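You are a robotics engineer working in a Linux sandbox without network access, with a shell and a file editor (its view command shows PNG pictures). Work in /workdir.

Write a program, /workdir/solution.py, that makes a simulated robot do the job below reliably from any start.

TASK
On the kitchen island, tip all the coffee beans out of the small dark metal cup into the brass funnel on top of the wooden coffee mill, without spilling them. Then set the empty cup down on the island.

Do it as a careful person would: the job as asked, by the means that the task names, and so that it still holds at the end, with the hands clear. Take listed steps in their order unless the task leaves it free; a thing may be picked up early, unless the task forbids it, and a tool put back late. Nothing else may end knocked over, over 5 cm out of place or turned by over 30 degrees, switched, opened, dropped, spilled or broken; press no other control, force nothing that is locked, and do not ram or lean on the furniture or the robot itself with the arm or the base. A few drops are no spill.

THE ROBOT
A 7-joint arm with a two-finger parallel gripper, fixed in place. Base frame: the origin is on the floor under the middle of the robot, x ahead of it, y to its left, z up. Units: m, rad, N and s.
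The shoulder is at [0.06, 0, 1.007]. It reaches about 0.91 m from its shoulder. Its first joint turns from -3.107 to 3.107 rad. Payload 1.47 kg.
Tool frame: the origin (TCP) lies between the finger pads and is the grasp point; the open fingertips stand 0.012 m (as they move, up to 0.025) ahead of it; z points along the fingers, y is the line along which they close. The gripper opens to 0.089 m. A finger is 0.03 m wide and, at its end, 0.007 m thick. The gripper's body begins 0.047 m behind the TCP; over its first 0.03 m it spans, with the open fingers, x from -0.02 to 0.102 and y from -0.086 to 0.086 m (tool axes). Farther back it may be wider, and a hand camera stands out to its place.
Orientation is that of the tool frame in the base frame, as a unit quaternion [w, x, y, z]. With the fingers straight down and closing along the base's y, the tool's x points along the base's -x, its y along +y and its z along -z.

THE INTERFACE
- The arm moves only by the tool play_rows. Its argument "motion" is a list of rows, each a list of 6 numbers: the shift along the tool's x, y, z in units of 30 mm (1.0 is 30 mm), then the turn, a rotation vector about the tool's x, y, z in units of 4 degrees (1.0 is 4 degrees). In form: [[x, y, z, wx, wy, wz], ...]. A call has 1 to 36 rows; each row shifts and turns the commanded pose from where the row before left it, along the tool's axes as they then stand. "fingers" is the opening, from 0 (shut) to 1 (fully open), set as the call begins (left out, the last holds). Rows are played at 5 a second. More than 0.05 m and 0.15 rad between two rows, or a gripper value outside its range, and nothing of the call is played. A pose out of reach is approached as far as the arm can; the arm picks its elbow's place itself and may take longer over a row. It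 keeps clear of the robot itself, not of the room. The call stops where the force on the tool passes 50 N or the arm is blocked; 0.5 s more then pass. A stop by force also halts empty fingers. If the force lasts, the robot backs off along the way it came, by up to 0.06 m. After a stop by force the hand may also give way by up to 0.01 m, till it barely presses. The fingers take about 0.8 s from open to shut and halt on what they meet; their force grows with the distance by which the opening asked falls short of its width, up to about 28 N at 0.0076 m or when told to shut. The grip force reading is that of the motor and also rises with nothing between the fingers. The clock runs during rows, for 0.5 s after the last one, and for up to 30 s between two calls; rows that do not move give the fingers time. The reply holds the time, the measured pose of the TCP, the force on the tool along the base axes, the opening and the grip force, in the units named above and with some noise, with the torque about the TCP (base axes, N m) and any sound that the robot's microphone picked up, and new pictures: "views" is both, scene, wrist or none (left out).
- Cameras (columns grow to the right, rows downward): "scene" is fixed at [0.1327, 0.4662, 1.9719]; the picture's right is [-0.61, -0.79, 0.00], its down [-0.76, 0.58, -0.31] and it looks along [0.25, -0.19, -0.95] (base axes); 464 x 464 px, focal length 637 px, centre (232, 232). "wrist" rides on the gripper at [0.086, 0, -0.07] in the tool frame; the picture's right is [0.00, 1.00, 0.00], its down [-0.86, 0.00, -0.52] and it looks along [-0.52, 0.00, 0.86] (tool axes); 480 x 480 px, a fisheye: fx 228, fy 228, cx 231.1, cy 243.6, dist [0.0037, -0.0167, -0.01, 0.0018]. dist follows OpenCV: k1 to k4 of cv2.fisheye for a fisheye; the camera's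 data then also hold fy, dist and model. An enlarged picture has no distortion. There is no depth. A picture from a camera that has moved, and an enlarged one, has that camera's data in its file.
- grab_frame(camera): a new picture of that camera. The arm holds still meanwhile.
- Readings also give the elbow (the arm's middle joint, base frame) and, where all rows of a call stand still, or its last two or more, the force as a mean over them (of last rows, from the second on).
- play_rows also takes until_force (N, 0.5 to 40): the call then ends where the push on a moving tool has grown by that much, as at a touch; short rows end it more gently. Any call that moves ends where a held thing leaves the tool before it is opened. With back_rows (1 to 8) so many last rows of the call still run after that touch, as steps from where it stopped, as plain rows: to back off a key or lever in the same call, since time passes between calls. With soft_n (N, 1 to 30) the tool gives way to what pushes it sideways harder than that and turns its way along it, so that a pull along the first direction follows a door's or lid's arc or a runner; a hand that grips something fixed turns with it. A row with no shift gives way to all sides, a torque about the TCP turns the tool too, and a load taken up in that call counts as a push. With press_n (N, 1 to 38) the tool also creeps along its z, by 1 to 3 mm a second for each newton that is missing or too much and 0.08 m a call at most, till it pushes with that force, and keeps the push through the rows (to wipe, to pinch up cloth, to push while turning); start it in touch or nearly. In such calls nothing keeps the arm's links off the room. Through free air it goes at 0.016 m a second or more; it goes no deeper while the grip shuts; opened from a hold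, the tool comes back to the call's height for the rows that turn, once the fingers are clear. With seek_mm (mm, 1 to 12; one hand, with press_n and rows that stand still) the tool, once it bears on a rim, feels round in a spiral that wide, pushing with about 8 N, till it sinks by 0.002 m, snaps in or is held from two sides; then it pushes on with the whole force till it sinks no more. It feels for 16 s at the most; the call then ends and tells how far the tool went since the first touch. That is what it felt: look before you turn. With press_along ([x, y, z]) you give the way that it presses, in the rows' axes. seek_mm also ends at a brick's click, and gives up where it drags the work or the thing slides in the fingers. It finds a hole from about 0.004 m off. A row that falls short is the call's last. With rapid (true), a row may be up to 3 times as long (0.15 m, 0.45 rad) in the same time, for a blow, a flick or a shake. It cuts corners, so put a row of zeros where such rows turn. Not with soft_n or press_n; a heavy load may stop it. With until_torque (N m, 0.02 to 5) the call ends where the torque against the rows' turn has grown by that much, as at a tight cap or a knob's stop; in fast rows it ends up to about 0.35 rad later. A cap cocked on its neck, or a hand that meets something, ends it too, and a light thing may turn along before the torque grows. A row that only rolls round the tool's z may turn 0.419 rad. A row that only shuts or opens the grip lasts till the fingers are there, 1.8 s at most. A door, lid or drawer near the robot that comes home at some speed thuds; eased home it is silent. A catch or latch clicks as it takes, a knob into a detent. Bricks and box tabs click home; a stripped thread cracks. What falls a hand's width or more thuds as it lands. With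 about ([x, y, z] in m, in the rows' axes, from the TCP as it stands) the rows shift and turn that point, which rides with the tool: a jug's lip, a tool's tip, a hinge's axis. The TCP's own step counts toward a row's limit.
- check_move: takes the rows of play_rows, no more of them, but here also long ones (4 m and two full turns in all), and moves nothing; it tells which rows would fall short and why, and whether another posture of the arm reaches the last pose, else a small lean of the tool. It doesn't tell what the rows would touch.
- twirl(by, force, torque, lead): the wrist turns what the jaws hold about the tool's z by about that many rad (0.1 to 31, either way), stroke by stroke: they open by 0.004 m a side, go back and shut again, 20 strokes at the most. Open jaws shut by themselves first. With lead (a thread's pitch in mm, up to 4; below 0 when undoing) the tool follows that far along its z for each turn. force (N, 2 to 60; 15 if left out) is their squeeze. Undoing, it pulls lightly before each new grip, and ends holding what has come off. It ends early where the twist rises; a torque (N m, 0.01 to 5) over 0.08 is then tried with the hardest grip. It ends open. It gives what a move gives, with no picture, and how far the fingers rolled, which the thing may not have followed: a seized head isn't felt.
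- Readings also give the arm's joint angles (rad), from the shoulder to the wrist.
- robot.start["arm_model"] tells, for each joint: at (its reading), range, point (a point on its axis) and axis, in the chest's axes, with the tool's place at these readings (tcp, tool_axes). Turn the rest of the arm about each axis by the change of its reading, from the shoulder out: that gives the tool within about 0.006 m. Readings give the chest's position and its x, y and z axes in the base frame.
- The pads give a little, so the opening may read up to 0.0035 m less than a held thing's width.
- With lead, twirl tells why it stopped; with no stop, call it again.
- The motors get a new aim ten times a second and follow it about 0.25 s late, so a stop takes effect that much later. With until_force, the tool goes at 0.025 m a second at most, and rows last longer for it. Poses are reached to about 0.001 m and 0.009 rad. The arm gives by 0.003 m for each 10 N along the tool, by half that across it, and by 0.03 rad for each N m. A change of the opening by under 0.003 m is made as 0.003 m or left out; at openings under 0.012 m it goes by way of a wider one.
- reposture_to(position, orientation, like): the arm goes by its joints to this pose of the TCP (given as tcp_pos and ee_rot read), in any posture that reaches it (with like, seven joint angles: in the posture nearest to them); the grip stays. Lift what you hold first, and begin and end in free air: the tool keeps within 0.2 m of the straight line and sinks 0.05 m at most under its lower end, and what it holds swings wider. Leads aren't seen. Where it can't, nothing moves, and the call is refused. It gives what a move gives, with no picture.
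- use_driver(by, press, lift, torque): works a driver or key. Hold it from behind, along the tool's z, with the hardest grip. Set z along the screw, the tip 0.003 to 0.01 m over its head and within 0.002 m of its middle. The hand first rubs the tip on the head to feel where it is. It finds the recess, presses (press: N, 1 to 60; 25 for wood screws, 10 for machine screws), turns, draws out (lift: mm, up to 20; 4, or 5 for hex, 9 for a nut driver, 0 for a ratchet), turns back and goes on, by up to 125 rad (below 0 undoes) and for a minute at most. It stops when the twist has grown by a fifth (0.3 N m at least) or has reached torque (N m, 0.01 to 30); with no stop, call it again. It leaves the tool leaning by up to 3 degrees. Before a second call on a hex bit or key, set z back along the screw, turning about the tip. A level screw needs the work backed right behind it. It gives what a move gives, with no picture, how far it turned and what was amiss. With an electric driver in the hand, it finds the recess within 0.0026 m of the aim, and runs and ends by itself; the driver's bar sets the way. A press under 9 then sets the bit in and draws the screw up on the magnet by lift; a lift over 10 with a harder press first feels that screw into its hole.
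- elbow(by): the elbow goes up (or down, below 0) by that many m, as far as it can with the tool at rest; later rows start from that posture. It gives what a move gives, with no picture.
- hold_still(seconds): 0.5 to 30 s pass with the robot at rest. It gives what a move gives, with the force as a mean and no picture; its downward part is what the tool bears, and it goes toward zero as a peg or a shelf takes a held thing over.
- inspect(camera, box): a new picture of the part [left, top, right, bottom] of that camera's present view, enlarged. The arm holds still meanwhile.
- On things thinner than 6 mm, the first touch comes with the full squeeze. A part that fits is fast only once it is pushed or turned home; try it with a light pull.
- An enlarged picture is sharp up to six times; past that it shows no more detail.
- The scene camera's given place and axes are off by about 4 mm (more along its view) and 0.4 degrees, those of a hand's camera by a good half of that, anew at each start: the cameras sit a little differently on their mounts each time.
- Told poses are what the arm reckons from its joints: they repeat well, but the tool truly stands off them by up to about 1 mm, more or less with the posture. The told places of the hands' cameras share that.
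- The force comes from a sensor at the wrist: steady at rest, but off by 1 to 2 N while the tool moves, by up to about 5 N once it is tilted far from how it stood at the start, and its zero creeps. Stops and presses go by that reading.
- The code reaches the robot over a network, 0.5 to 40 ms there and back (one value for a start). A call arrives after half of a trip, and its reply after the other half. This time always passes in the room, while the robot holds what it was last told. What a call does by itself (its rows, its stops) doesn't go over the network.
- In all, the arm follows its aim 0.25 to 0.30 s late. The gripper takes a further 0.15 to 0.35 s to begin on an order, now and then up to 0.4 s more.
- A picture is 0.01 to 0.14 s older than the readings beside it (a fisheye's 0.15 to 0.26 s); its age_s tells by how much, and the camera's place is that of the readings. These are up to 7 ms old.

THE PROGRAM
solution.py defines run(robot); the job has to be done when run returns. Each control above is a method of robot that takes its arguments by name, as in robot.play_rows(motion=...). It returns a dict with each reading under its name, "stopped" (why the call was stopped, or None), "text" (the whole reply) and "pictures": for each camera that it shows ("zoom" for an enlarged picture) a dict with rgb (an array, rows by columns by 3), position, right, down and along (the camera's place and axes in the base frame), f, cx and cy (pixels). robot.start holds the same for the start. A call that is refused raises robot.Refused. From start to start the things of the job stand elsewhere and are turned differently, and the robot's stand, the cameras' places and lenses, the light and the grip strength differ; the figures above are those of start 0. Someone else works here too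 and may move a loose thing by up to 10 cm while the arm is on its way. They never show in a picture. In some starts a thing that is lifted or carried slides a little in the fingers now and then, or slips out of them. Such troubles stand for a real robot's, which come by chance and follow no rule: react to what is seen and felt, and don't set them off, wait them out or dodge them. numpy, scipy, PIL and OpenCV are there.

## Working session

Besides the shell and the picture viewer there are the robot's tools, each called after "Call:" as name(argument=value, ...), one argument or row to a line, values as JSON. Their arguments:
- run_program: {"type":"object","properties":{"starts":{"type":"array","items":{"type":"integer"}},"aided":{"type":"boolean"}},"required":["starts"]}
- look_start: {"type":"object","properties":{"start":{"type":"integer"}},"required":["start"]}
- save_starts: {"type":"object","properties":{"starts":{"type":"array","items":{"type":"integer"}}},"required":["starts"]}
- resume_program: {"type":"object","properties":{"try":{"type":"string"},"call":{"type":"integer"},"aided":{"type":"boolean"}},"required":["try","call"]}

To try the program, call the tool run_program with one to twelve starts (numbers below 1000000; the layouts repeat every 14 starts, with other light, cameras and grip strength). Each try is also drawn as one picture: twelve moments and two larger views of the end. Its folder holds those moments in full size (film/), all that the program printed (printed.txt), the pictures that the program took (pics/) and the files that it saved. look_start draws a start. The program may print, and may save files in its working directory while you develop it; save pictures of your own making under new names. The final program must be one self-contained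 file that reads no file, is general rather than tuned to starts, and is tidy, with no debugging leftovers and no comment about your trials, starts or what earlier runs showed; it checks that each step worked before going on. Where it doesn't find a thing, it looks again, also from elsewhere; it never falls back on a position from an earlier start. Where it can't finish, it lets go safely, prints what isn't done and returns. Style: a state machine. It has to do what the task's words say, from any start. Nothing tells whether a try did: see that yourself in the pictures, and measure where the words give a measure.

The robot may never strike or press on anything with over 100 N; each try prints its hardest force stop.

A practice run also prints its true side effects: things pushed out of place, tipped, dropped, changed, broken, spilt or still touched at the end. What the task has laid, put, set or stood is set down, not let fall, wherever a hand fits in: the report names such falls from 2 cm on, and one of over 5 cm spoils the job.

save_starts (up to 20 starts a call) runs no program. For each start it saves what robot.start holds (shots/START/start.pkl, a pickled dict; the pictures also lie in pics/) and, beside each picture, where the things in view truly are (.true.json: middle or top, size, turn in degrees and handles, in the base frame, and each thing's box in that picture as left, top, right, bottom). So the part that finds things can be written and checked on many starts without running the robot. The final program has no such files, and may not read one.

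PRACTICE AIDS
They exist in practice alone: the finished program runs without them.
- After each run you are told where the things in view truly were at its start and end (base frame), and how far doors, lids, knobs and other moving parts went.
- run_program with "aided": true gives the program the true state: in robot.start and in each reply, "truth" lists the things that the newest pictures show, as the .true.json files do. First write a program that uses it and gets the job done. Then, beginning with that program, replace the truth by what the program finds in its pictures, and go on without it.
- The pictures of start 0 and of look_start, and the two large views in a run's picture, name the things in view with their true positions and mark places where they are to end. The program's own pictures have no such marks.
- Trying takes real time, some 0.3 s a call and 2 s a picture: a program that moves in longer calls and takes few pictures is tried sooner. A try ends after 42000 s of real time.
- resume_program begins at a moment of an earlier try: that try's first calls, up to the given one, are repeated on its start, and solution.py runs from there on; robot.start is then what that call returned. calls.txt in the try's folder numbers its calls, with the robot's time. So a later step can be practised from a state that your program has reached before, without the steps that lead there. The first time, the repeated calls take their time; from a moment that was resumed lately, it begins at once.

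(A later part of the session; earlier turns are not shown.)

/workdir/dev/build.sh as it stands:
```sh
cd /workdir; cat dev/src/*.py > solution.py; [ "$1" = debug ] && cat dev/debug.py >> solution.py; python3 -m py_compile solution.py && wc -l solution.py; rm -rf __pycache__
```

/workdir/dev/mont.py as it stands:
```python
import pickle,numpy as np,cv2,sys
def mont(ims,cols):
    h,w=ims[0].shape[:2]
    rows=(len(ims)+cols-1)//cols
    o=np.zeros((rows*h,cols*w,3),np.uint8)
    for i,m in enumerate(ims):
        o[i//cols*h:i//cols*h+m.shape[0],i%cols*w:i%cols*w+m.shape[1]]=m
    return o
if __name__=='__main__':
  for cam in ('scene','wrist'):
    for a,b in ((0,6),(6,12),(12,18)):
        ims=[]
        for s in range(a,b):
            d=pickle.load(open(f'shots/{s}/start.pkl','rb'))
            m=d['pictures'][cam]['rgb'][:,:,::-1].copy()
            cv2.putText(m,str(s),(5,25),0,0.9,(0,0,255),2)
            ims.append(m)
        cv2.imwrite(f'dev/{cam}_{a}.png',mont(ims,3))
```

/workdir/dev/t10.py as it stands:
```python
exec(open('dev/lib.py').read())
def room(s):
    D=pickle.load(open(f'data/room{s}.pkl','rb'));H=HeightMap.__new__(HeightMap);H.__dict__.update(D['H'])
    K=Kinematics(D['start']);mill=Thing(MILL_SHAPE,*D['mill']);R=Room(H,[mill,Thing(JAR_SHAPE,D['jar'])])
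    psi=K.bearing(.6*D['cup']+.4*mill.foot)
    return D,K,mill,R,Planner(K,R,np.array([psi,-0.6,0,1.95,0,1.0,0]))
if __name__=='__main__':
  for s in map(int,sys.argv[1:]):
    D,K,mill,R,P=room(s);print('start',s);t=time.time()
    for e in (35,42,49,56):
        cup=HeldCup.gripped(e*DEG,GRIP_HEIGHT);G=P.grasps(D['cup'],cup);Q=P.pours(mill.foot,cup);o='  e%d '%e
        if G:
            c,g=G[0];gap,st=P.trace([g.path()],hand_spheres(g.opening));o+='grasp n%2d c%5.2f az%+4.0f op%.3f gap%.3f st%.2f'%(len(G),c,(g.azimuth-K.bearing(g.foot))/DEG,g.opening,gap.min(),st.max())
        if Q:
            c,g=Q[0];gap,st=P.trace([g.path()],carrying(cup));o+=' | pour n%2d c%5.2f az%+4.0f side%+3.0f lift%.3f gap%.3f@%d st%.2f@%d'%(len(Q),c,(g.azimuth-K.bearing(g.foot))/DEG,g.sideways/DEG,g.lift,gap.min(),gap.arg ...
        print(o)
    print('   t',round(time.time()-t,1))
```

```bash
cd /workdir && cat dev/src/f_job.py
```

```text
# ---------------------------------------------------------------------------- the job

class Job:
    """The state machine. Each state is a method that returns the next state."""

    MOST_TROUBLES, MOST_GRASPS, MOST_POURS = 8, 5, 3
    MOVED = 0.015    # a thing found farther off than this has been moved

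    def __init__(self, robot):
        self.arm = Arm(robot)
        self.bearing = self.room = self.mill = self.cup_foot = None
        self.grasp = self.gripped = self.tipping = None
        self.mill_in_scene = None    # the mill's foot by the scene camera
        self.mill_missed = None      # the mill's foot when a camera last missed it there
        self.blocked = []            # spots where the cup could not be stood
        self.way_out = []    # leads the hand from among the things up into free air
        self.troubles = self.grasps = self.pours = 0
        self.emptied = self.standing = False

    def run(self):
        state = self.prepare
        while state:
            try:
                state = state()
            except (Trouble, self.arm.robot.Refused) as trouble:
                print(f"{state.__name__}: {trouble}")
                self.troubles += 1
                state = self.recover if self.troubles <= self.MOST_TROUBLES else self.give_up
        if not self.emptied:
            print("Not done: the cup was not seen to be emptied into the funnel.")
        if not self.standing:
            print("Not done: the cup was not seen standing on the island at the end.")

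    # States

    def prepare(self):
        """Take a first bearing from the scene camera and fold the arm, its camera on top."""
        view = self.arm.look_at_scene()
        along = view.axes[:, 2]
        aim = view.position + along * (ISLAND_Z - view.position[2]) / along[2]
        found = [rim.find([view], aim, 0.5) for rim in (CUP, FUNNEL)]
        feet = [foot for foot in found if foot is not None] or [aim]
        self.bearing = self.arm.kinematics.bearing(np.mean(feet, 0))
        first = min(self.bearing + SURVEY_SPREAD, 1.2)
        self.arm.swing([first, -0.1, 0, 1.1, 0, 2.14, self.arm.joints[6]])
        self.arm.swing([first, -0.1, 0, 1.1, 0, 2.14, 0])
        self.arm.glide([first, -0.74, 0, 2.06, 0, 1.04, 0])
        self.arm.set_fingers(FULL_OPENING)
        return self.survey

    def survey(self):
        """Find the mill, the cup and all that stands round them."""
        for shift in (0, -30 * DEG, 25 * DEG):
            views = self.sweep(self.bearing + shift)
            ahead = self.arm.kinematics.shoulder + 0.6 * heading(self.bearing + shift)
            mill = find_mill(views, ahead, 0.45)
            if mill is None:
                continue
            cup_foot = self.cup_foot if self.arm.cup else self.cup_rim().find(
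                [view.without([mill], 0.003) for view in views], ahead, 0.45)
            if cup_foot is not None:
                break
        else:
            print("survey: the mill or the cup was not found")
            return self.give_up
        self.mill, self.cup_foot, self.standing = mill, cup_foot, not self.arm.cup
        self.room = map_room(views, mill, cup_foot, cup_held=bool(self.arm.cup))
        self.bearing = self.arm.kinematics.bearing((cup_foot + mill.foot) / 2)
        self.mill_in_scene = FUNNEL.find([self.arm.look_at_scene()], mill.foot, 0.025)
        if self.done_pouring():
            return self.set_down if self.arm.cup else self.withdraw
        return self.aim if self.arm.cup else self.approach

    def approach(self):
        """Bring the open fingers down round the cup, watching for things that have moved."""
        self.grasps += 1
        if self.grasps > self.MOST_GRASPS:
            return self.give_up
        self.grasp = self.go_to_best(self.planner().pick_ups(self.cup_foot, self.mill.foot))
        self.arm.set_fingers(self.grasp.opening)
        heights = (CARRY_HEIGHT, 0.14, 0.06, 0.0)
        for height, lower in zip(heights, heights[1:]):
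            view = self.arm.look()
            self.watch_mill(view)
            foot = self.cup_rim().find([view], self.grasp.foot, 0.03)
            if foot is None or np.linalg.norm(foot - self.grasp.foot) > self.MOVED:
                raise Trouble("the cup is no longer where it was")
            self.room.shift(foot - self.grasp.foot)
            self.cup_foot, self.grasp = foot, self.grasp._replace(foot=foot)
            if self.descend(height, lower, touch=5):
                raise Trouble("the hand met something on its way to the cup")
        return self.grip

    def grip(self):
        if self.cup_rim().find([self.arm.look()], self.cup_foot, 0.008) is None:
            raise Trouble("the cup is not between the fingers")
        self.arm.set_fingers(0)
        self.arm.rest(0.5)
        if not self.arm.grips_cup():
            raise Trouble("the fingers did not shut on the cup")
        self.arm.cup = self.gripped = self.grasp.cup
        self.standing = False
        return self.lift

    def lift(self):
        self.watch_mill(self.arm.look())
        self.arm.follow(self.grasp.path(0, 0.04, 0.005) + self.grasp.path(0.055, CARRY_HEIGHT))
        self.way_out = []
        self.measure_cup()
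        return self.aim

    def aim(self):
        """Carry the cup over the funnel, or set it down for a better grip."""
        pours = self.planner().pours(self.mill.foot, self.arm.cup)
        if not pours or pours[0][0] > 10:
            return self.set_down
        self.tipping = self.go_to_best(pours)
        return self.pour

    def pour(self):
        """Tip the cup in stages, checking on the funnel before any bean can run."""
        pour = self.tipping
        tilts = (0, 40 * DEG, 62 * DEG)
        for before, tilt in zip(tilts, tilts[1:]):
            self.way_out = pour.path(tilt, 0)
            self.arm.follow(pour.path(before, tilt, 3 * DEG), 0.015, 3.5 * DEG)
            foot = FUNNEL.find([self.arm.look()], self.mill.foot, 0.03)
            if foot is None or np.linalg.norm(foot - self.mill.foot) > self.MOVED:
                raise Trouble("the funnel is no longer where it was")
            self.mill.foot = foot
            ends = self.planner().pour_ends(pour._replace(foot=foot, cup=self.measure_cup()), tilt)
            if not ends:
                raise Trouble("the cup has slid too far in the fingers for this pour")
            pour = ends[0][1]
        last = POUR_TILT + 6 * DEG * self.pours
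        self.pours += 1
        self.way_out = pour.path(last, 0, 4 * DEG)
        self.arm.follow(pour.path(tilts[-1], last, 1 * DEG), 0.01, 3 * DEG)
        self.arm.rest(1.5)
        self.leave()
        return self.check_empty

    def check_empty(self):
        self.measure_cup()
        self.emptied = bean_area(self.arm.look_at_hand(), self.arm.cup) < 1e-5
        return self.set_down if self.done_pouring() else self.aim

    def set_down(self):
        self.carry_to_free_spot()
        self.watch_mill(self.arm.look())
        self.grasp = self.grasp._replace(cup=self.measure_cup())
        self.stand_cup(slack=0.012)
        return self.withdraw if self.done_pouring() else self.survey

    def withdraw(self):
        self.travel(self.survey_poses(self.bearing)[2])

    def recover(self):
        """Get into free air with whatever is held, then look at everything anew."""
        self.back_off()
        return self.survey

    def give_up(self):
        """Get into free air, having stood the cup on the island if it is still held."""
        for _ in range(3):
            try:
                self.back_off()
                if self.arm.cup:
                    self.carry_to_free_spot()
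                    self.stand_cup(slack=0.025)
                break
            except (Trouble, self.arm.robot.Refused) as trouble:
                print(f"give_up: {trouble}")

    # Steps that the states share

    def done_pouring(self):
        return self.emptied or self.pours >= self.MOST_POURS

    def cup_rim(self):
        """How to know the cup: it is dark inside only while its beans are in it."""
        return RIM_ALONE if self.pours else CUP

    def planner(self):
        return Planner(self.arm.kinematics, self.room, self.arm.joints)

    def survey_poses(self, bearing):
        pitch = self.arm.cup.pitch if self.arm.cup else 45 * DEG
        shoulder = self.arm.kinematics.shoulder * [1, 1, 0]
        return [(shoulder + radius * heading(azimuth) + (ISLAND_Z + height) * UP,
                 hand_rotation(azimuth, pitch))
                for radius, height, way in ((0.38, 0.40, 1), (0.45, 0.37, -1))
                for azimuth in bearing + way * SURVEY_SPREAD * np.linspace(1, -1, 5)]

    def sweep(self, bearing):
        """Views from two arcs high over the near side of the things."""
        poses = self.survey_poses(min(bearing, 65 * DEG))
        if self.room:
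            self.travel(poses[2])
        readings = []
        for pose in poses:
            self.arm.follow([pose], 0.035, 6 * DEG)
            readings.append(self.arm.snap())
        if not self.room:
            self.arm.calibrate(readings)
        return [self.arm.wrist_view(reading, self.arm.spheres()) for reading in readings]

    def travel(self, goal):
        for _, path in self.planner().routes(self.arm.pose, goal, self.arm.spheres())[:10]:
            if self.arm.can_follow(path):
                self.arm.follow(path)
                return
        raise Trouble("no free way was found")

    def go_to_best(self, rated):
        """Go to the start of the best plan (a grasp or a pour) that can be carried out."""
        for _, plan in rated[:12]:
            path = plan.path()
            for _, route in self.planner().routes(self.arm.pose, path[0], self.arm.spheres())[:2]:
                if self.arm.can_follow(route + path):
                    self.arm.follow(route)
                    return plan
        raise Trouble("no plan is within reach and clear of other things")

    def descend(self, height, lower, touch):
        """Go down the grasp's way, and tell if anything was met."""
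        met = self.arm.follow(self.grasp.path(height, lower), 0.015, touch=touch)
        reached = self.arm.pose[0][2] - self.grasp.pose()[0][2]
        self.way_out = self.grasp.path(min(reached, CARRY_HEIGHT), CARRY_HEIGHT)
        return met

    def carry_to_free_spot(self):
        spots = self.planner().put_downs(self.arm.cup, self.cup_foot, self.blocked)
        self.grasp = self.go_to_best(spots)

    def stand_cup(self, slack):
        """Lower the cup until it stands, let go and see that it stays."""
        if self.descend(CARRY_HEIGHT, 0.03, touch=5) or not self.touch_down(0.03, slack):
            self.blocked.append(self.grasp.foot)
            raise Trouble("the cup did not come down on the island's top")
        self.arm.cup, self.cup_foot = None, self.grasp.foot
        for opening in (2 * CUP_RADIUS + 0.004, self.grasp.opening):
            self.arm.set_fingers(opening)
            self.arm.rest(0.5)
        self.arm.follow(self.grasp.path(0, 0.07))
        self.standing = RIM_ALONE.find([self.arm.look()], self.cup_foot, 0.02) is not None
        if not self.standing:
            raise Trouble("the cup is not seen standing where it was put")
        self.leave()

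    def touch_down(self, height, slack):
        """Lower the cup the last bit, and tell if the island is felt about where it should be."""
        for _ in range(3):
            met = self.descend(height, -0.02, touch=3)
            height = self.arm.pose[0][2] - self.grasp.pose()[0][2]
            if met and height < slack:
                return True
        return False

    def back_off(self):
        if not self.arm.cup:
            self.arm.set_fingers(self.grasp.opening if self.grasp else FULL_OPENING)
        self.leave()

    def leave(self):
        """Follow the way out from its pose that is nearest to the hand's."""
        if self.way_out:
            position, rot = self.arm.pose
            misses = [np.linalg.norm(p - position) + 0.1 * np.linalg.norm(turn_between(r, rot))
                      for p, r in self.way_out]
            self.arm.follow(self.way_out[int(np.argmin(misses)):], 0.018, 5 * DEG)
            self.way_out = []

    def measure_cup(self):
        """See how the cup sits in the fingers, as it may have slid."""
        cup = find_held_cup(self.arm.look_at_hand(), self.gripped)
        if cup is None:
            raise Trouble("the cup is not seen between the fingers")
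        self.arm.cup = cup
        return cup

    def watch_mill(self, view):
        """Raise a trouble if a camera that has the funnel's place in sight misses it there."""
        foot = self.mill.foot
        if self.mill_missed is not None and np.linalg.norm(foot - self.mill_missed) < self.MOVED:
            return    # a survey has found it there since, so this kind of look misleads
        if not FUNNEL.in_sight(view, foot):
            if self.mill_in_scene is None:
                return
            view, foot = self.arm.look_at_scene(), self.mill_in_scene
        if FUNNEL.in_sight(view, foot) and FUNNEL.find([view], foot, self.MOVED) is None:
            self.mill_missed = self.mill.foot
            raise Trouble("the mill is no longer where it was")


def run(robot):
    Job(robot).run()
```

```bash
cd /workdir && sh dev/build.sh debug && ls runs | tail -8
```

```text
1332 solution.py
017_start4
018_start0
018_start11
018_start4
019_start13
019_start3
019_start7
019_start9
```

Call:
run_program(
  starts=[0,1,2,3,4,5,6],
)

```text
start 0: the program ran to its end; ended at 651 s after 286 calls; force stops 0; side effects: none; picture: runs/020_start0/film.png
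truly, at the start (base frame, m): bean cup middle [0.314, 0.579, 0.93], turned -83.0 degrees; coffee mill middle [0.442, 0.328, 0.998], turned 177.0 degrees; mill crank middle [0.348, 0.333, 1.053], turned to -0.0 degrees (shut 0.0, open 360.0)
truly, at the end (base frame, m): bean cup middle [0.314, 0.454, 0.93], turned 135.0 degrees; coffee mill middle [0.442, 0.328, 0.998], turned 177.0 degrees; mill crank middle [0.348, 0.333, 1.053], turned to -0.0 degrees (shut 0.0, open 360.0); sponge middle [0.25, 0.35, 0.916]; soda maker head middle [0.422, 0.667, 1.328], slid to 0.0005 (shut 0.0, open 0.131); mill drawer middle [0.443, 0.349, 0.931], slid to 0.0 (shut 0.0, open 0.075); gas cylinder middle [0.43, 0.588, 1.047], turned -90.0 degrees; strawberry middle [0.109, 0.38, 0.919], turned 110.0 degrees
truly, parts that move: mill crank turns from 0 (shut) to 360 (open) degrees: -0 at the start, -0 to -0 on the way, -0 at the end; soda maker head slides from 0 (shut) to 131 (open) mm: 0.5 at the start, 0.5 to 0.5 on the way, 0.5 at the end; mill drawer slides from 0 (shut) to 75 (open) mm: 0 at the start, 0 to 0 on the way, 0 at the end; kitchen scale tare button slides from 0 (shut) to 2 (open) mm: -0 at the start, -0 to -0 on the way, -0 at the end
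pour: the cup has slid too far in the fingers for this pour
pour: the cup has slid too far in the fingers for this pour
lift: the cup slipped from the fingers

start 1: the program ran to its end; ended at 404 s after 186 calls; force stops 0; side effects: none; picture: runs/020_start1/film.png
truly, at the start (base frame, m): bean cup middle [0.712, 0.199, 0.93], turned -139.0 degrees; coffee mill middle [0.706, -0.069, 0.998], turned 158.0 degrees; mill crank middle [0.619, -0.033, 1.053], turned to -0.0 degrees (shut 0.0, open 360.0)
truly, at the end (base frame, m): bean cup middle [0.7, 0.224, 0.93], turned -138.0 degrees; coffee mill middle [0.706, -0.069, 0.998], turned 158.0 degrees; strawberry middle [0.452, 0.227, 0.919], turned 65.0 degrees; strawberry middle [0.4, 0.237, 0.919], turned 55.0 degrees; strawberry middle [0.441, 0.281, 0.919], turned 45.0 degrees; berry punnet middle [0.435, 0.244, 0.91], turned -135.0 degrees; mill crank middle [0.619, -0.033, 1.053], turned to -0.0 degrees (shut 0.0, open 360.0); sponge middle [0.53, 0.106, 0.916]; small bowl middle [0.566, 0.375, 0.926], turned -135.0 degrees; rice jar middle [0.679, 0.283, 0.955], turned -135.0 degrees; soda maker head middle [0.876, 0.209, 1.328], slid to 0.0005 (shut 0.0, open 0.131)
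truly, parts that move: mill crank turns from 0 (shut) to 360 (open) degrees: -0 at the start, -0 to -0 on the way, -0 at the end; mill drawer slides from 0 (shut) to 75 (open) mm: 0 at the start, 0 to 0 on the way, 0 at the end; soda maker head slides from 0 (shut) to 131 (open) mm: 0.5 at the start, 0.5 to 0.5 on the way, 0.5 at the end; kitchen scale tare button slides from 0 (shut) to 2 (open) mm: -0 at the start, -0 to -0 on the way, -0 at the end
lift: the cup slipped from the fingers
lift: the cup slipped from the fingers
approach: no plan is within reach and clear of other things
approach: no plan is within reach and clear of other things
approach: no plan is within reach and clear of other things
Not done: the cup was not seen to be emptied into the funnel.

start 2: the program ran to its end; ended at 184 s after 76 calls; force stops 0; side effects: none; picture: runs/020_start2/film.png
truly, at the start (base frame, m): bean cup middle [0.552, 0.206, 0.93], turned -55.0 degrees; coffee mill middle [0.573, 0.041, 0.998], turned 53.0 degrees
truly, at the end (base frame, m): bean cup middle [0.513, 0.275, 0.93], turned -13.0 degrees; coffee mill middle [0.573, 0.041, 0.998], turned 53.0 degrees; mill crank middle [0.63, 0.116, 1.053], turned to -0.0 degrees (shut 0.0, open 360.0); sponge middle [0.46, 0.177, 0.916]; mill drawer middle [0.59, 0.028, 0.931], slid to 0.0 (shut 0.0, open 0.075); soda maker head middle [0.805, 0.279, 1.328], slid to 0.0005 (shut 0.0, open 0.131); strawberry middle [0.381, 0.298, 0.919], turned 65.0 degrees; gas cylinder middle [0.755, 0.218, 1.047], turned -135.0 degrees
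truly, parts that move: mill crank turns from 0 (shut) to 360 (open) degrees: -0 at the start, -0 to -0 on the way, -0 at the end; soda maker head slides from 0 (shut) to 131 (open) mm: 0.5 at the start, 0.5 to 0.5 on the way, 0.5 at the end; mill drawer slides from 0 (shut) to 75 (open) mm: 0 at the start, 0 to 0 on the way, 0 at the end; kitchen scale tare button slides from 0 (shut) to 2 (open) mm: -0 at the start, -0 to -0 on the way, -0 at the end

start 3: the program ran to its end; ended at 182 s after 75 calls; force stops 0; side effects: none; picture: runs/020_start3/film.png
truly, at the start (base frame, m): bean cup middle [0.217, 0.495, 0.93], turned 99.0 degrees; coffee mill middle [0.335, 0.439, 0.998], turned 0.0 degrees
truly, at the end (base frame, m): bean cup middle [0.148, 0.46, 0.93], turned 126.0 degrees; coffee mill middle [0.335, 0.439, 0.998], turned 1.0 degrees; mill crank middle [0.429, 0.44, 1.053], turned to -0.0 degrees (shut 0.0, open 360.0); soda maker head middle [0.372, 0.667, 1.328], slid to 0.0005 (shut 0.0, open 0.131); sponge middle [0.2, 0.35, 0.916]; mill drawer middle [0.335, 0.418, 0.931], slid to 0.0 (shut 0.0, open 0.075); gas cylinder middle [0.38, 0.588, 1.047], turned -90.0 degrees; strawberry middle [0.059, 0.38, 0.919], turned 110.0 degrees; rice jar middle [0.18, 0.58, 0.955], turned -90.0 degrees; strawberry middle [0.015, 0.35, 0.919], turned 100.0 degrees; berry punnet middle [0.035, 0.38, 0.91], turned -90.0 degrees; soda maker middle [0.38, 0.67, 1.137], turned -90.0 degrees; strawberry middle [0.013, 0.41, 0.919], turned 90.0 degrees
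truly, parts that move: mill crank turns from 0 (shut) to 360 (open) degrees: -0 at the start, -0 to -0 on the way, -0 at the end; soda maker head slides from 0 (shut) to 131 (open) mm: 0.5 at the start, 0.5 to 0.5 on the way, 0.5 at the end; mill drawer slides from 0 (shut) to 75 (open) mm: 0 at the start, 0 to 0 on the way, 0 at the end; kitchen scale tare button slides from 0 (shut) to 2 (open) mm: -0 at the start, -0 to -0 on the way, -0 at the end

start 4: the program ran to its end; ended at 302 s after 131 calls; force stops 0; side effects: none; picture: runs/020_start4/film.png
truly, at the start (base frame, m): bean cup middle [0.363, 0.649, 0.93], turned -98.0 degrees; coffee mill middle [0.524, 0.452, 0.998], turned -168.0 degrees; mill crank middle [0.432, 0.433, 1.053], turned to -0.0 degrees (shut 0.0, open 360.0)
truly, at the end (base frame, m): bean cup middle [0.338, 0.568, 0.93], turned -140.0 degrees; coffee mill middle [0.524, 0.452, 0.998], turned -168.0 degrees; mill crank middle [0.432, 0.433, 1.053], turned to -0.0 degrees (shut 0.0, open 360.0); sponge middle [0.3, 0.45, 0.916]; strawberry middle [0.159, 0.48, 0.919], turned 110.0 degrees; strawberry middle [0.115, 0.45, 0.919], turned 100.0 degrees
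truly, parts that move: mill crank turns from 0 (shut) to 360 (open) degrees: -0 at the start, -0 to -0 on the way, -0 at the end; mill drawer slides from 0 (shut) to 75 (open) mm: 0 at the start, 0 to 0 on the way, 0 at the end; soda maker head slides from 0 (shut) to 131 (open) mm: 0.5 at the start, 0.5 to 0.5 on the way, 0.5 at the end; kitchen scale tare button slides from 0 (shut) to 2 (open) mm: -0 at the start, -0 to -0 on the way, -0 at the end; egg boiler lid turns from 0 (shut) to 100 (open) degrees: -0 at the start, -0 to -0 on the way, -0 at the end

start 5: the program ran to its end; ended at 181 s after 75 calls; force stops 0; side effects: none; picture: runs/020_start5/film.png
truly, at the start (base frame, m): bean cup middle [0.396, 0.527, 0.93], turned 113.0 degrees; coffee mill middle [0.508, 0.382, 0.998], turned 109.0 degrees
truly, at the end (base frame, m): bean cup middle [0.324, 0.507, 0.93], turned 146.0 degrees; coffee mill middle [0.508, 0.382, 0.998], turned 109.0 degrees; mill crank middle [0.477, 0.471, 1.053], turned to -0.0 degrees (shut 0.0, open 360.0); sponge middle [0.3, 0.4, 0.916]; strawberry middle [0.159, 0.43, 0.919], turned 110.0 degrees; mill drawer middle [0.528, 0.389, 0.931], slid to 0.0 (shut 0.0, open 0.075); strawberry middle [0.115, 0.4, 0.919], turned 100.0 degrees
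truly, parts that move: mill crank turns from 0 (shut) to 360 (open) degrees: -0 at the start, -0 to -0 on the way, -0 at the end; soda maker head slides from 0 (shut) to 131 (open) mm: 0.5 at the start, 0.5 to 0.5 on the way, 0.5 at the end; mill drawer slides from 0 (shut) to 75 (open) mm: 0 at the start, 0 to 0 on the way, 0 at the end; kitchen scale tare button slides from 0 (shut) to 2 (open) mm: -0 at the start, -0 to -0 on the way, -0 at the end

start 6: the program ran to its end; ended at 178 s after 75 calls; force stops 0; side effects: none; picture: runs/020_start6/film.png
truly, at the start (base frame, m): bean cup middle [0.2, 0.532, 0.93], turned 96.0 degrees; coffee mill middle [0.403, 0.433, 0.998], turned -25.0 degrees; strawberry middle [0.015, 0.4, 0.919], turned 100.0 degrees; strawberry middle [0.059, 0.43, 0.919], turned 110.0 degrees
truly, at the end (base frame, m): bean cup middle [0.274, 0.534, 0.93], turned 77.0 degrees; coffee mill middle [0.403, 0.433, 0.998], turned -25.0 degrees; mill crank middle [0.488, 0.394, 1.053], turned to -0.0 degrees (shut 0.0, open 360.0); sponge middle [0.2, 0.4, 0.916]; soda maker head middle [0.372, 0.717, 1.328], slid to 0.0005 (shut 0.0, open 0.131); mill drawer middle [0.394, 0.414, 0.931], slid to 0.0 (shut 0.0, open 0.075); gas cylinder middle [0.38, 0.638, 1.047], turned -90.0 degrees; strawberry middle [0.059, 0.43, 0.919], turned 110.0 degrees; strawberry middle [0.015, 0.4, 0.919], turned 100.0 degrees; berry punnet middle [0.035, 0.43, 0.91], turned -90.0 degrees
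truly, parts that move: mill crank turns from 0 (shut) to 360 (open) degrees: -0 at the start, -0 to -0 on the way, -0 at the end; soda maker head slides from 0 (shut) to 131 (open) mm: 0.5 at the start, 0.5 to 0.5 on the way, 0.5 at the end; mill drawer slides from 0 (shut) to 75 (open) mm: 0 at the start, 0 to 0 on the way, 0 at the end; kitchen scale tare button slides from 0 (shut) to 2 (open) mm: -0 at the start, -0 to -0 on the way, -0 at the end
```

```bash
cd /workdir && cat runs/020_start1/debug.txt; echo; echo ------; cat runs/020_start0/debug.txt
```

```text
== prepare t 0.0 q [ 1.508 -0.335 -0.646  1.035 -0.286  2.36  -2.457]
   find cup 1 scene [0.7162, 0.1966] score 0.98
   find funnel 1 scene [0.7102, -0.0684] score 0.85
== survey t 12.0 q [ 0.391 -0.749  0.063  2.066  0.103  1.038 -0.082]
   camera error [-0.984  1.217 -1.104]
   find funnel 10 fish [0.7077, -0.0704] score 0.74
   find cup 10 fish [0.7127, 0.197] score 0.94
   find jar 10 fish [0.6816, 0.2835] score 0.36
   find funnel 1 scene [0.7087, -0.0684] score 0.84
== approach t 60.3 q [ 0.407 -0.567  0.072  2.047  0.082  0.874 -0.056]
   plan Grasp rank 0 cost 8.15 foot [0.713 0.197 0.9  ] e 56 rim 0.009 az +50 (0.086, array([0., 0., 0.])) gap 0.012 strain 0.38
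   find funnel 1 scene [0.7087, -0.0684] score 0.84
   find cup 1 fish [0.7127, 0.197] score 0.99
   find funnel 1 scene [0.7107, -0.0684] score 0.84
   find cup 1 fish [0.7127, 0.197] score 1.00
   find funnel 1 scene [0.7087, -0.0684] score 0.83
   find cup 1 fish [0.7127, 0.197] score 0.98
== grip t 87.3 q [ 0.318  0.534 -0.199  1.508  0.78   0.916 -1.438]
   find cup 1 fish [0.7117, 0.197] score 0.91
== lift t 91.0 q [ 0.318  0.534 -0.199  1.508  0.78   0.916 -1.438]
   find funnel 1 scene [0.7087, -0.0684] score 0.83
   follow dq 0.51 pred [ 0.227  0.621 -0.233  0.739  0.661  1.505 -1.057] got [ 0.295  0.48  -0.216  1.248  0.656  1.178 -1.234] stopped in row 15: the held thing left the tool; the commanded pose is now the measured one [-0.5, -0.3, -0.1] [0.7129, 0.1961, 1.0782]
== recover t 96.2 q [ 0.295  0.48  -0.216  1.248  0.656  1.178 -1.234]
== survey t 100.5 q [ 0.211  0.606 -0.192  0.763  0.63   1.487 -1.056]
   find funnel 10 fish [0.7079, -0.0712] score 0.76
   find cup 10 fish [0.7096, 0.215] score 0.95
   find jar 10 fish [0.6815, 0.2839] score 0.37
   find funnel 1 scene [0.7099, -0.0682] score 0.83
== approach t 153.2 q [ 0.34  -0.567  0.113  2.039  0.136  0.885 -0.103]
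   plan Grasp rank 0 cost 10.27 foot [0.71  0.215 0.9  ] e 56 rim 0.020 az +75 (0.086, array([-0.095, -0.031, -0.   ])) gap 0.007 strain 0.49
   find funnel 1 scene [0.7099, -0.0682] score 0.82
   find cup 1 fish [0.7096, 0.215] score 0.99
   find funnel 1 scene [0.7099, -0.0682] score 0.83
   find cup 1 fish [0.7096, 0.215] score 0.99
   find funnel 1 scene [0.7099, -0.0682] score 0.83
   find cup 1 fish [0.7086, 0.214] score 0.99
== grip t 180.1 q [ 0.368  0.791 -0.407  1.119  0.899  1.382 -1.785]
   find cup 1 fish [0.7086, 0.214] score 0.90
== lift t 183.9 q [ 0.368  0.791 -0.407  1.119  0.899  1.382 -1.785]
   find funnel 1 scene [0.7099, -0.0682] score 0.83
   follow dq 0.28 pred [ 0.387  0.4   -0.473  1.087  0.778  1.721 -1.576] got [ 0.342  0.682 -0.401  1.045  0.848  1.51  -1.688] stopped in row 13: the held thing left the tool; the commanded pose is now the measured one [0.0, 0.2, -0.1] [0.6937, 0.2086, 1.0304]
== recover t 188.5 q [ 0.342  0.682 -0.401  1.045  0.848  1.51  -1.688]
== survey t 193.8 q [ 0.347  0.386 -0.403  1.1    0.745  1.702 -1.566]
   find funnel 10 fish [0.7069, -0.0704] score 0.76
   find cup 10 fish [0.7014, 0.2228] score 0.95
   find jar 10 fish [0.6812, 0.2837] score 0.35
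   find funnel 1 scene [0.7099, -0.0684] score 0.84
== approach t 247.1 q [ 0.307 -0.574  0.145  2.044  0.169  0.885 -0.129]
== recover t 247.1 q [ 0.307 -0.574  0.145  2.044  0.169  0.885 -0.129]
== survey t 248.6 q [ 0.307 -0.574  0.145  2.044  0.169  0.885 -0.129]
   find funnel 10 fish [0.708, -0.0716] score 0.75
   find cup 10 fish [0.7029, 0.222] score 0.94
   find jar 10 fish [0.6821, 0.2829] score 0.34
   find funnel 1 scene [0.71, -0.0686] score 0.84
== approach t 299.4 q [ 0.321 -0.569  0.141  2.037  0.157  0.895 -0.113]
== recover t 299.4 q [ 0.321 -0.569  0.141  2.037  0.157  0.895 -0.113]
== survey t 300.9 q [ 0.321 -0.569  0.141  2.037  0.157  0.895 -0.113]
   find funnel 10 fish [0.7069, -0.071] score 0.75
   find cup 10 fish [0.7031, 0.2236] score 0.94
   find jar 10 fish [0.6803, 0.2825] score 0.33
   find funnel 1 scene [0.7099, -0.068] score 0.82
== approach t 349.2 q [ 0.328 -0.574  0.14   2.049  0.147  0.873 -0.101]
== recover t 349.2 q [ 0.328 -0.574  0.14   2.049  0.147  0.873 -0.101]
== survey t 350.8 q [ 0.328 -0.574  0.14   2.049  0.147  0.873 -0.101]
   find funnel 10 fish [0.7082, -0.0715] score 0.74
   find cup 10 fish [0.7029, 0.2219] score 0.94
   find jar 10 fish [0.682, 0.2829] score 0.34
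   find funnel 1 scene [0.7102, -0.0685] score 0.85
== approach t 402.8 q [ 0.361 -0.572  0.117  2.047  0.131  0.88  -0.093]
== give_up t 402.8 q [ 0.361 -0.572  0.117  2.047  0.131  0.88  -0.093]

------
== prepare t 0.0 q [ 0.716  0.11  -0.052  0.661  0.007  2.372 -2.475]
   find cup 1 scene [0.314, 0.5848] score 0.98
   find funnel 1 scene [0.443, 0.3318] score 0.90
== survey t 11.6 q [ 1.014 -0.745  0.094  2.056  0.147  1.052 -0.11 ]
   camera error [ 1.356 -1.248  1.269]
   find funnel 10 fish [0.4434, 0.3305] score 0.73
   find cup 10 fish [0.3138, 0.5838] score 0.90
   find jar 10 fish [0.2294, 0.5858] score 0.35
   find funnel 1 scene [0.4404, 0.3325] score 0.90
== approach t 60.4 q [ 1.127 -0.574  0.166  2.04   0.192  0.89  -0.141]
   plan Grasp rank 0 cost 11.67 foot [0.314 0.584 0.9  ] e 77 rim 0.020 az +75 (0.086, array([-0.04 , -0.092, -0.   ])) gap 0.012 strain 0.23
   find cup 1 fish [0.312, 0.582] score 0.94
   find cup 1 fish [0.312, 0.5805] score 0.98
   find cup 1 fish [0.3135, 0.579] score 0.97
== grip t 85.2 q [ 1.196  0.553 -0.155  1.386  0.33   1.19  -1.527]
   find cup 1 fish [0.315, 0.5785] score 0.73
== lift t 89.4 q [ 1.197  0.545 -0.155  1.401  0.33   1.176 -1.529]
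   find funnel 1 scene [0.4424, 0.3325] score 0.87
   held [1.4 0.  0.2] depth 0.0201 pitch 75.0
== aim t 96.7 q [ 1.183  0.241 -0.169  1.178  0.267  1.696 -1.414]
== set_down t 96.7 q [ 1.183  0.241 -0.169  1.178  0.267  1.696 -1.414]
   plan Grasp rank 0 cost 1.77 foot [0.308 0.462 0.9  ] e 75 rim 0.020 az -15 (0.086, array([0., 0., 0.])) gap 0.029 strain 0.00
   find funnel 1 fish [0.4445, 0.3272] score 0.83
   held [1.1 0.  0.9] depth 0.0208 pitch 73.8
   follow dq 0.06 pred [ 1.193  0.076 -0.097  2.187 -0.123  0.61   0.372] got [ 1.187  0.044 -0.089  2.157 -0.124  0.674  0.37 ] stopped in row 4: the force on the tool changed by as much as was asked; the commanded pose now lies on the row's line, as far along as the tool got [0.4, 0.3, -1.1] [0.3099, 0.4634, 0.9407]
   find rim 1 fish [0.3107, 0.4638] score 0.99
== survey t 129.8 q [ 1.15  -0.03  -0.037  1.58  -0.087  1.314  0.3  ]
   find funnel 10 fish [0.4424, 0.3305] score 0.74
   find cup 10 fish [0.312, 0.4662] score 0.94
   find jar 10 fish [0.2291, 0.5849] score 0.35
   find funnel 1 scene [0.4404, 0.3315] score 0.88
== approach t 180.4 q [ 1.445 -0.564 -0.044  2.04  -0.044  0.881  0.035]
   plan Grasp rank 0 cost 4.64 foot [0.312 0.466 0.9  ] e 56 rim 0.020 az -25 (0.086, array([0., 0., 0.])) gap 0.024 strain 0.09
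   find funnel 1 fish [0.4439, 0.3259] score 0.76
   find cup 1 fish [0.3101, 0.4643] score 0.98
   find funnel 1 scene [0.4404, 0.3315] score 0.86
   find cup 1 fish [0.3101, 0.4643] score 0.99
   find funnel 1 scene [0.4404, 0.3315] score 0.88
   find cup 1 fish [0.3101, 0.4633] score 0.98
== grip t 207.8 q [ 0.944 -0.03   0.159  2.347 -0.735  0.38   1.1  ]
   find cup 1 fish [0.3101, 0.4633] score 0.74
== lift t 211.6 q [ 0.944 -0.03   0.157  2.347 -0.737  0.38   1.1  ]
   find funnel 1 scene [0.4404, 0.3315] score 0.89
   held [2.7 0.  1.6] depth 0.0216 pitch 55.6
== aim t 219.0 q [ 1.087 -0.218  0.084  1.906 -0.337  0.953  0.658]
   plan Pour rank 0 cost 4.87 foot [0.44  0.328 0.9  ] e 56 rim 0.022 az -60 (np.float64(0.5585053606381855), 0.0) gap 0.009 strain 0.67
== pour t 222.8 q [ 0.869 -0.239  0.063  1.88  -0.571  1.342  1.356]
   find funnel 1 fish [0.442, 0.3306] score 0.89
   held [7.2 0.  3.9] depth 0.0243 pitch 59.8
== recover t 230.8 q [ 0.92  -0.195 -0.052  1.848 -0.585  1.297  0.003]
== survey t 235.6 q [ 0.871 -0.241  0.063  1.885 -0.574  1.337  1.356]
   find funnel 10 fish [0.4443, 0.3305] score 0.79
   find jar 10 fish [0.2284, 0.5857] score 0.38
   find funnel 1 scene [0.4433, 0.3325] score 0.91
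== aim t 289.9 q [ 1.449 -0.38  -0.094  1.74  -0.051  1.251  0.035]
   plan Pour rank 0 cost 8.97 foot [0.444 0.331 0.9  ] e 60 rim 0.024 az -60 (np.float64(0.7853981633974483), 0.006) gap 0.004 strain 0.83
== pour t 298.0 q [ 0.93  -0.202 -0.021  1.81  -0.513  1.377  1.309]
   find funnel 1 fish [0.4413, 0.3305] score 0.88
   held [10.8  0.   5.7] depth 0.0267 pitch 62.0
== recover t 306.0 q [ 0.96  -0.157 -0.093  1.815 -0.627  1.29  -0.009]
== survey t 310.8 q [ 0.934 -0.202 -0.026  1.812 -0.51   1.374  1.302]
   find funnel 10 fish [0.4433, 0.3307] score 0.80
   find jar 10 fish [0.2287, 0.5853] score 0.37
   find funnel 1 scene [0.4403, 0.3327] score 0.90
== aim t 365.8 q [ 1.459 -0.344 -0.103  1.684 -0.052  1.312  0.038]
== set_down t 365.8 q [ 1.459 -0.344 -0.103  1.684 -0.052  1.312  0.038]
   plan Grasp rank 0 cost 1.50 foot [0.31  0.463 0.9  ] e 62 rim 0.027 az -35 (0.086, array([0., 0., 0.])) gap 0.020 strain 0.08
   find funnel 1 fish [0.4448, 0.3262] score 0.78
   held [-4.2  0.  25.8] depth 0.0455 pitch 58.9
   follow dq 0.08 pred [ 1.158  0.051 -0.015  2.311 -0.797  0.469  1.344] got [ 1.155  0.    -0.003  2.299 -0.723  0.518  1.265] stopped in row 4: the force on the tool changed by as much as was asked; the commanded pose now lies on the row's line, as far along as the tool got [0.8, 1.0, 0.3] [0.305, 0.4602, 0.9313]
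   find rim 1 fish [0.3061, 0.4628] score 0.96
== survey t 394.3 q [ 1.162 -0.157  0.058  1.836 -0.401  1.093  0.883]
   find funnel 10 fish [0.4434, 0.3295] score 0.77
   find cup 10 fish [0.3071, 0.4644] score 0.94
   find jar 10 fish [0.2277, 0.586] score 0.33
   find funnel 1 scene [0.4434, 0.3325] score 0.90
== approach t 442.6 q [ 1.593 -0.574 -0.183  2.035 -0.201  0.897  0.141]
   plan Grasp rank 0 cost 4.43 foot [0.307 0.464 0.9  ] e 56 rim 0.020 az -25 (0.086, array([0., 0., 0.])) gap 0.023 strain 0.10
   find funnel 1 fish [0.4437, 0.3264] score 0.76
   find cup 1 fish [0.3071, 0.4625] score 0.99
   find funnel 1 scene [0.4404, 0.3325] score 0.87
   find cup 1 fish [0.3071, 0.4625] score 0.99
   find funnel 1 scene [0.4404, 0.3325] score 0.89
   find cup 1 fish [0.3071, 0.4625] score 0.97
== grip t 470.0 q [ 1.213 -0.038 -0.106  2.358 -0.757  0.375  1.112]
   find cup 1 fish [0.3066, 0.4615] score 0.76
== lift t 474.3 q [ 1.213 -0.038 -0.105  2.356 -0.764  0.38   1.117]
   find funnel 1 scene [0.4404, 0.3325] score 0.91
   follow dq 0.26 pred [ 1.301 -0.22  -0.1    1.903 -0.391  0.972  0.695] got [ 1.246 -0.211 -0.079  2.164 -0.461  0.707  0.794] stopped in row 16: the held thing left the tool; the commanded pose is now the measured one [1.1, 1.2, -0.4] [0.3073, 0.4624, 1.0739]
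== recover t 479.8 q [ 1.246 -0.211 -0.079  2.164 -0.461  0.707  0.794]
== survey t 483.9 q [ 1.244 -0.222 -0.047  1.909 -0.382  0.965  0.691]
   find funnel 10 fish [0.4424, 0.3303] score 0.76
   find cup 10 fish [0.3135, 0.4574] score 0.93
   find jar 10 fish [0.2292, 0.5842] score 0.34
   find funnel 1 scene [0.4404, 0.3333] score 0.88
== approach t 531.5 q [ 1.602 -0.576 -0.185  2.035 -0.211  0.897  0.155]
   plan Grasp rank 0 cost 5.06 foot [0.314 0.457 0.9  ] e 56 rim 0.020 az -20 (0.086, array([0., 0., 0.])) gap 0.017 strain 0.06
   find funnel 1 fish [0.4439, 0.3258] score 0.73
   find cup 1 fish [0.3135, 0.4574] score 0.98
   find funnel 1 scene [0.4404, 0.3323] score 0.87
   find cup 1 fish [0.3135, 0.4559] score 0.99
   find funnel 1 scene [0.4414, 0.3313] score 0.88
   find cup 1 fish [0.313, 0.4549] score 0.96
== grip t 558.5 q [ 1.208 -0.058 -0.141  2.395 -0.716  0.314  0.986]
   find cup 1 fish [0.3125, 0.4549] score 0.73
== lift t 562.1 q [ 1.21  -0.059 -0.141  2.395 -0.714  0.314  0.984]
   find funnel 1 scene [0.4414, 0.3313] score 0.89
   held [-0.1  0.   0.8] depth 0.0207 pitch 54.6
== aim t 569.5 q [ 1.319 -0.255 -0.148  1.944 -0.354  0.93   0.583]
   plan Pour rank 0 cost 4.03 foot [0.442 0.328 0.9  ] e 55 rim 0.021 az -60 (np.float64(0.5585053606381855), 0.0) gap 0.011 strain 0.66
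== pour t 575.6 q [ 1.056 -0.239 -0.084  1.88  -0.628  1.368  1.403]
   find funnel 1 fish [0.4419, 0.3308] score 0.89
   held [-0.5  0.   6.2] depth 0.0261 pitch 57.2
   find funnel 1 fish [0.4399, 0.3308] score 0.78
   held [-0.4  0.   5.5] depth 0.0254 pitch 56.1
== check_empty t 618.6 q [ 1.066 -0.234 -0.093  1.881 -0.611  1.367  1.4  ]
   held [ 0.4  0.  15.4] depth 0.0350 pitch 64.4
   beans mm2 0
== set_down t 620.4 q [ 1.068 -0.234 -0.093  1.881 -0.611  1.367  1.4  ]
   plan Grasp rank 0 cost 2.32 foot [0.313 0.455 0.9  ] e 64 rim 0.035 az -55 (0.086, array([0., 0., 0.])) gap 0.019 strain 0.22
   find funnel 1 fish [0.4444, 0.3252] score 0.73
   held [ 0.8  0.  15.6] depth 0.0354 pitch 63.2
   follow dq 0.05 pred [ 1.129  0.117  0.066  2.172 -0.652  0.736  1.557] got [ 1.126  0.084  0.079  2.149 -0.616  0.787  1.513] stopped in row 4: the force on the tool changed by as much as was asked; the commanded pose now lies on the row's line, as far along as the tool got [0.8, 1.3, 0.6] [0.3098, 0.4542, 0.9267]
   find rim 1 fish [0.3135, 0.4549] score 0.68
== withdraw t 648.0 q [ 1.11  -0.026  0.141  1.639 -0.433  1.347  1.206]
```

View /workdir/runs/020_start1/film.png

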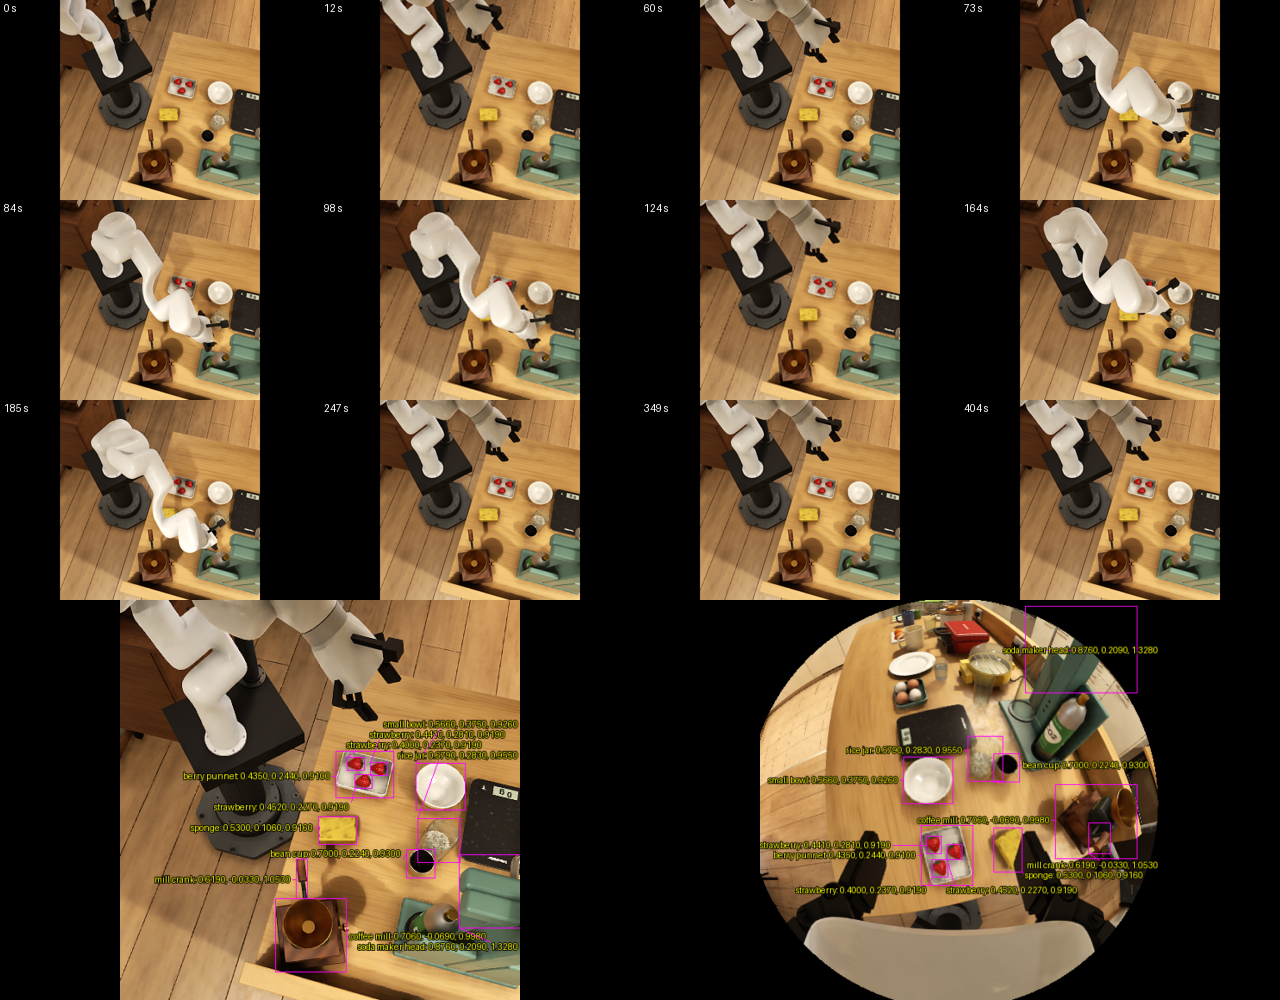

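```bash
cd /workdir && cat runs/020_start1/calls.txt | sed -n 1,200p | grep -n -i -E "left|thud|sound|stopp" | head; ls runs/020_start1 runs/020_start1/pics | head -30; cat dev/t12.py; cat dev/lib.py; cat dev/t14.py
```

```text
runs/020_start1:
calls.txt
debug.txt
film
film.png
log.pkl
pics
printed.txt
solution.py

runs/020_start1/pics:
000_scene.json
000_scene.png
000_wrist.json
000_wrist.png
001_scene.json
001_scene.png
009_wrist.json
009_wrist.png
011_wrist.json
011_wrist.png
013_wrist.json
013_wrist.png
016_wrist.json
016_wrist.png
018_wrist.json
018_wrist.png
020_wrist.json
020_wrist.png
023_wrist.json
exec(open('dev/t10.py').read().split("if __name__")[0])
def desc(P,K,c,g):
    gap,st=P.trace([g.path()],hand_spheres(g.opening))
    return 'c%5.2f e%2.0f h%.3f az%+4.0f op%.3f sw%.1f gap%.3f st%.2f'%(c,g.cup.pitch/DEG,.06-g.cup.rim@g.cup.axis,(g.azimuth-K.bearing(g.foot))/DEG,g.opening,np.linalg.norm(g.swerve),gap.min(),st.max())
for s in map(int,sys.argv[1:]):
    D,K,mill,R,P=room(s);t=time.time()
    G=P.pick_ups(D['cup'],mill.foot);t1=time.time()-t
    if not G: print(s,'NONE');continue
    Q=P.pours(mill.foot,G[0][1].cup)
    U=P.put_downs(G[0][1].cup,D['cup'],[])
    print('%2d'%s,desc(P,K,*G[0]),'| pour %s |'%(round(Q[0][0],1) if Q else None),desc(P,K,*U[0]),(U[0][1].foot-D['cup'])[:2],'%.1f %.1f'%(t1,time.time()-t-t1))
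    if not Q: print('    then',desc(P,K,*P.pick_ups(U[0][1].foot,mill.foot)[0]))
import glob,pickle,sys,time
sys.path.insert(0,'dev')
from mont import mont
exec(''.join(open(f).read() for f in sorted(glob.glob('dev/src/*.py'))))
np.set_printoptions(precision=3,suppress=True,linewidth=170)
def wview(P,r,extra=None):
    p,R=reading_pose(r);S=hand_spheres(r['grip_width'])
    if extra is not None: S=np.vstack([S,extra])
    S[:,:3]=S[:,:3]@R.T+p
    return View(P,S)
def load(s):
    L=pickle.load(open(f'data/survey{s}.pkl','rb'));return [wview(l[1],l[2]) for l in L if l[0]=='wrist'],L[-1][1],L[-2][2]
def bgr(v): return (v.rgb[...,::-1]*(0.5+0.5*v.mask[...,None])).astype(np.uint8)
exec(open('dev/lib.py').read())
L=pickle.load(open(sys.argv[1]+'/log.pkl','rb'))
ims=[]
for _,r,rim,axis,pours in L:
    cup=HeldCup(rim,axis)
    v=View(r['pictures']['wrist']).seen_from(reading_pose(r))
    im=v.rgb[...,::-1].astype(np.uint8).copy()
    cv2.putText(im,'t%.0f p%d'%(r['t'],pours),(5,20),0,0.6,(0,0,255),2)
    ims.append(im)
cv2.imwrite('dev/m.png',mont(ims,4))
```

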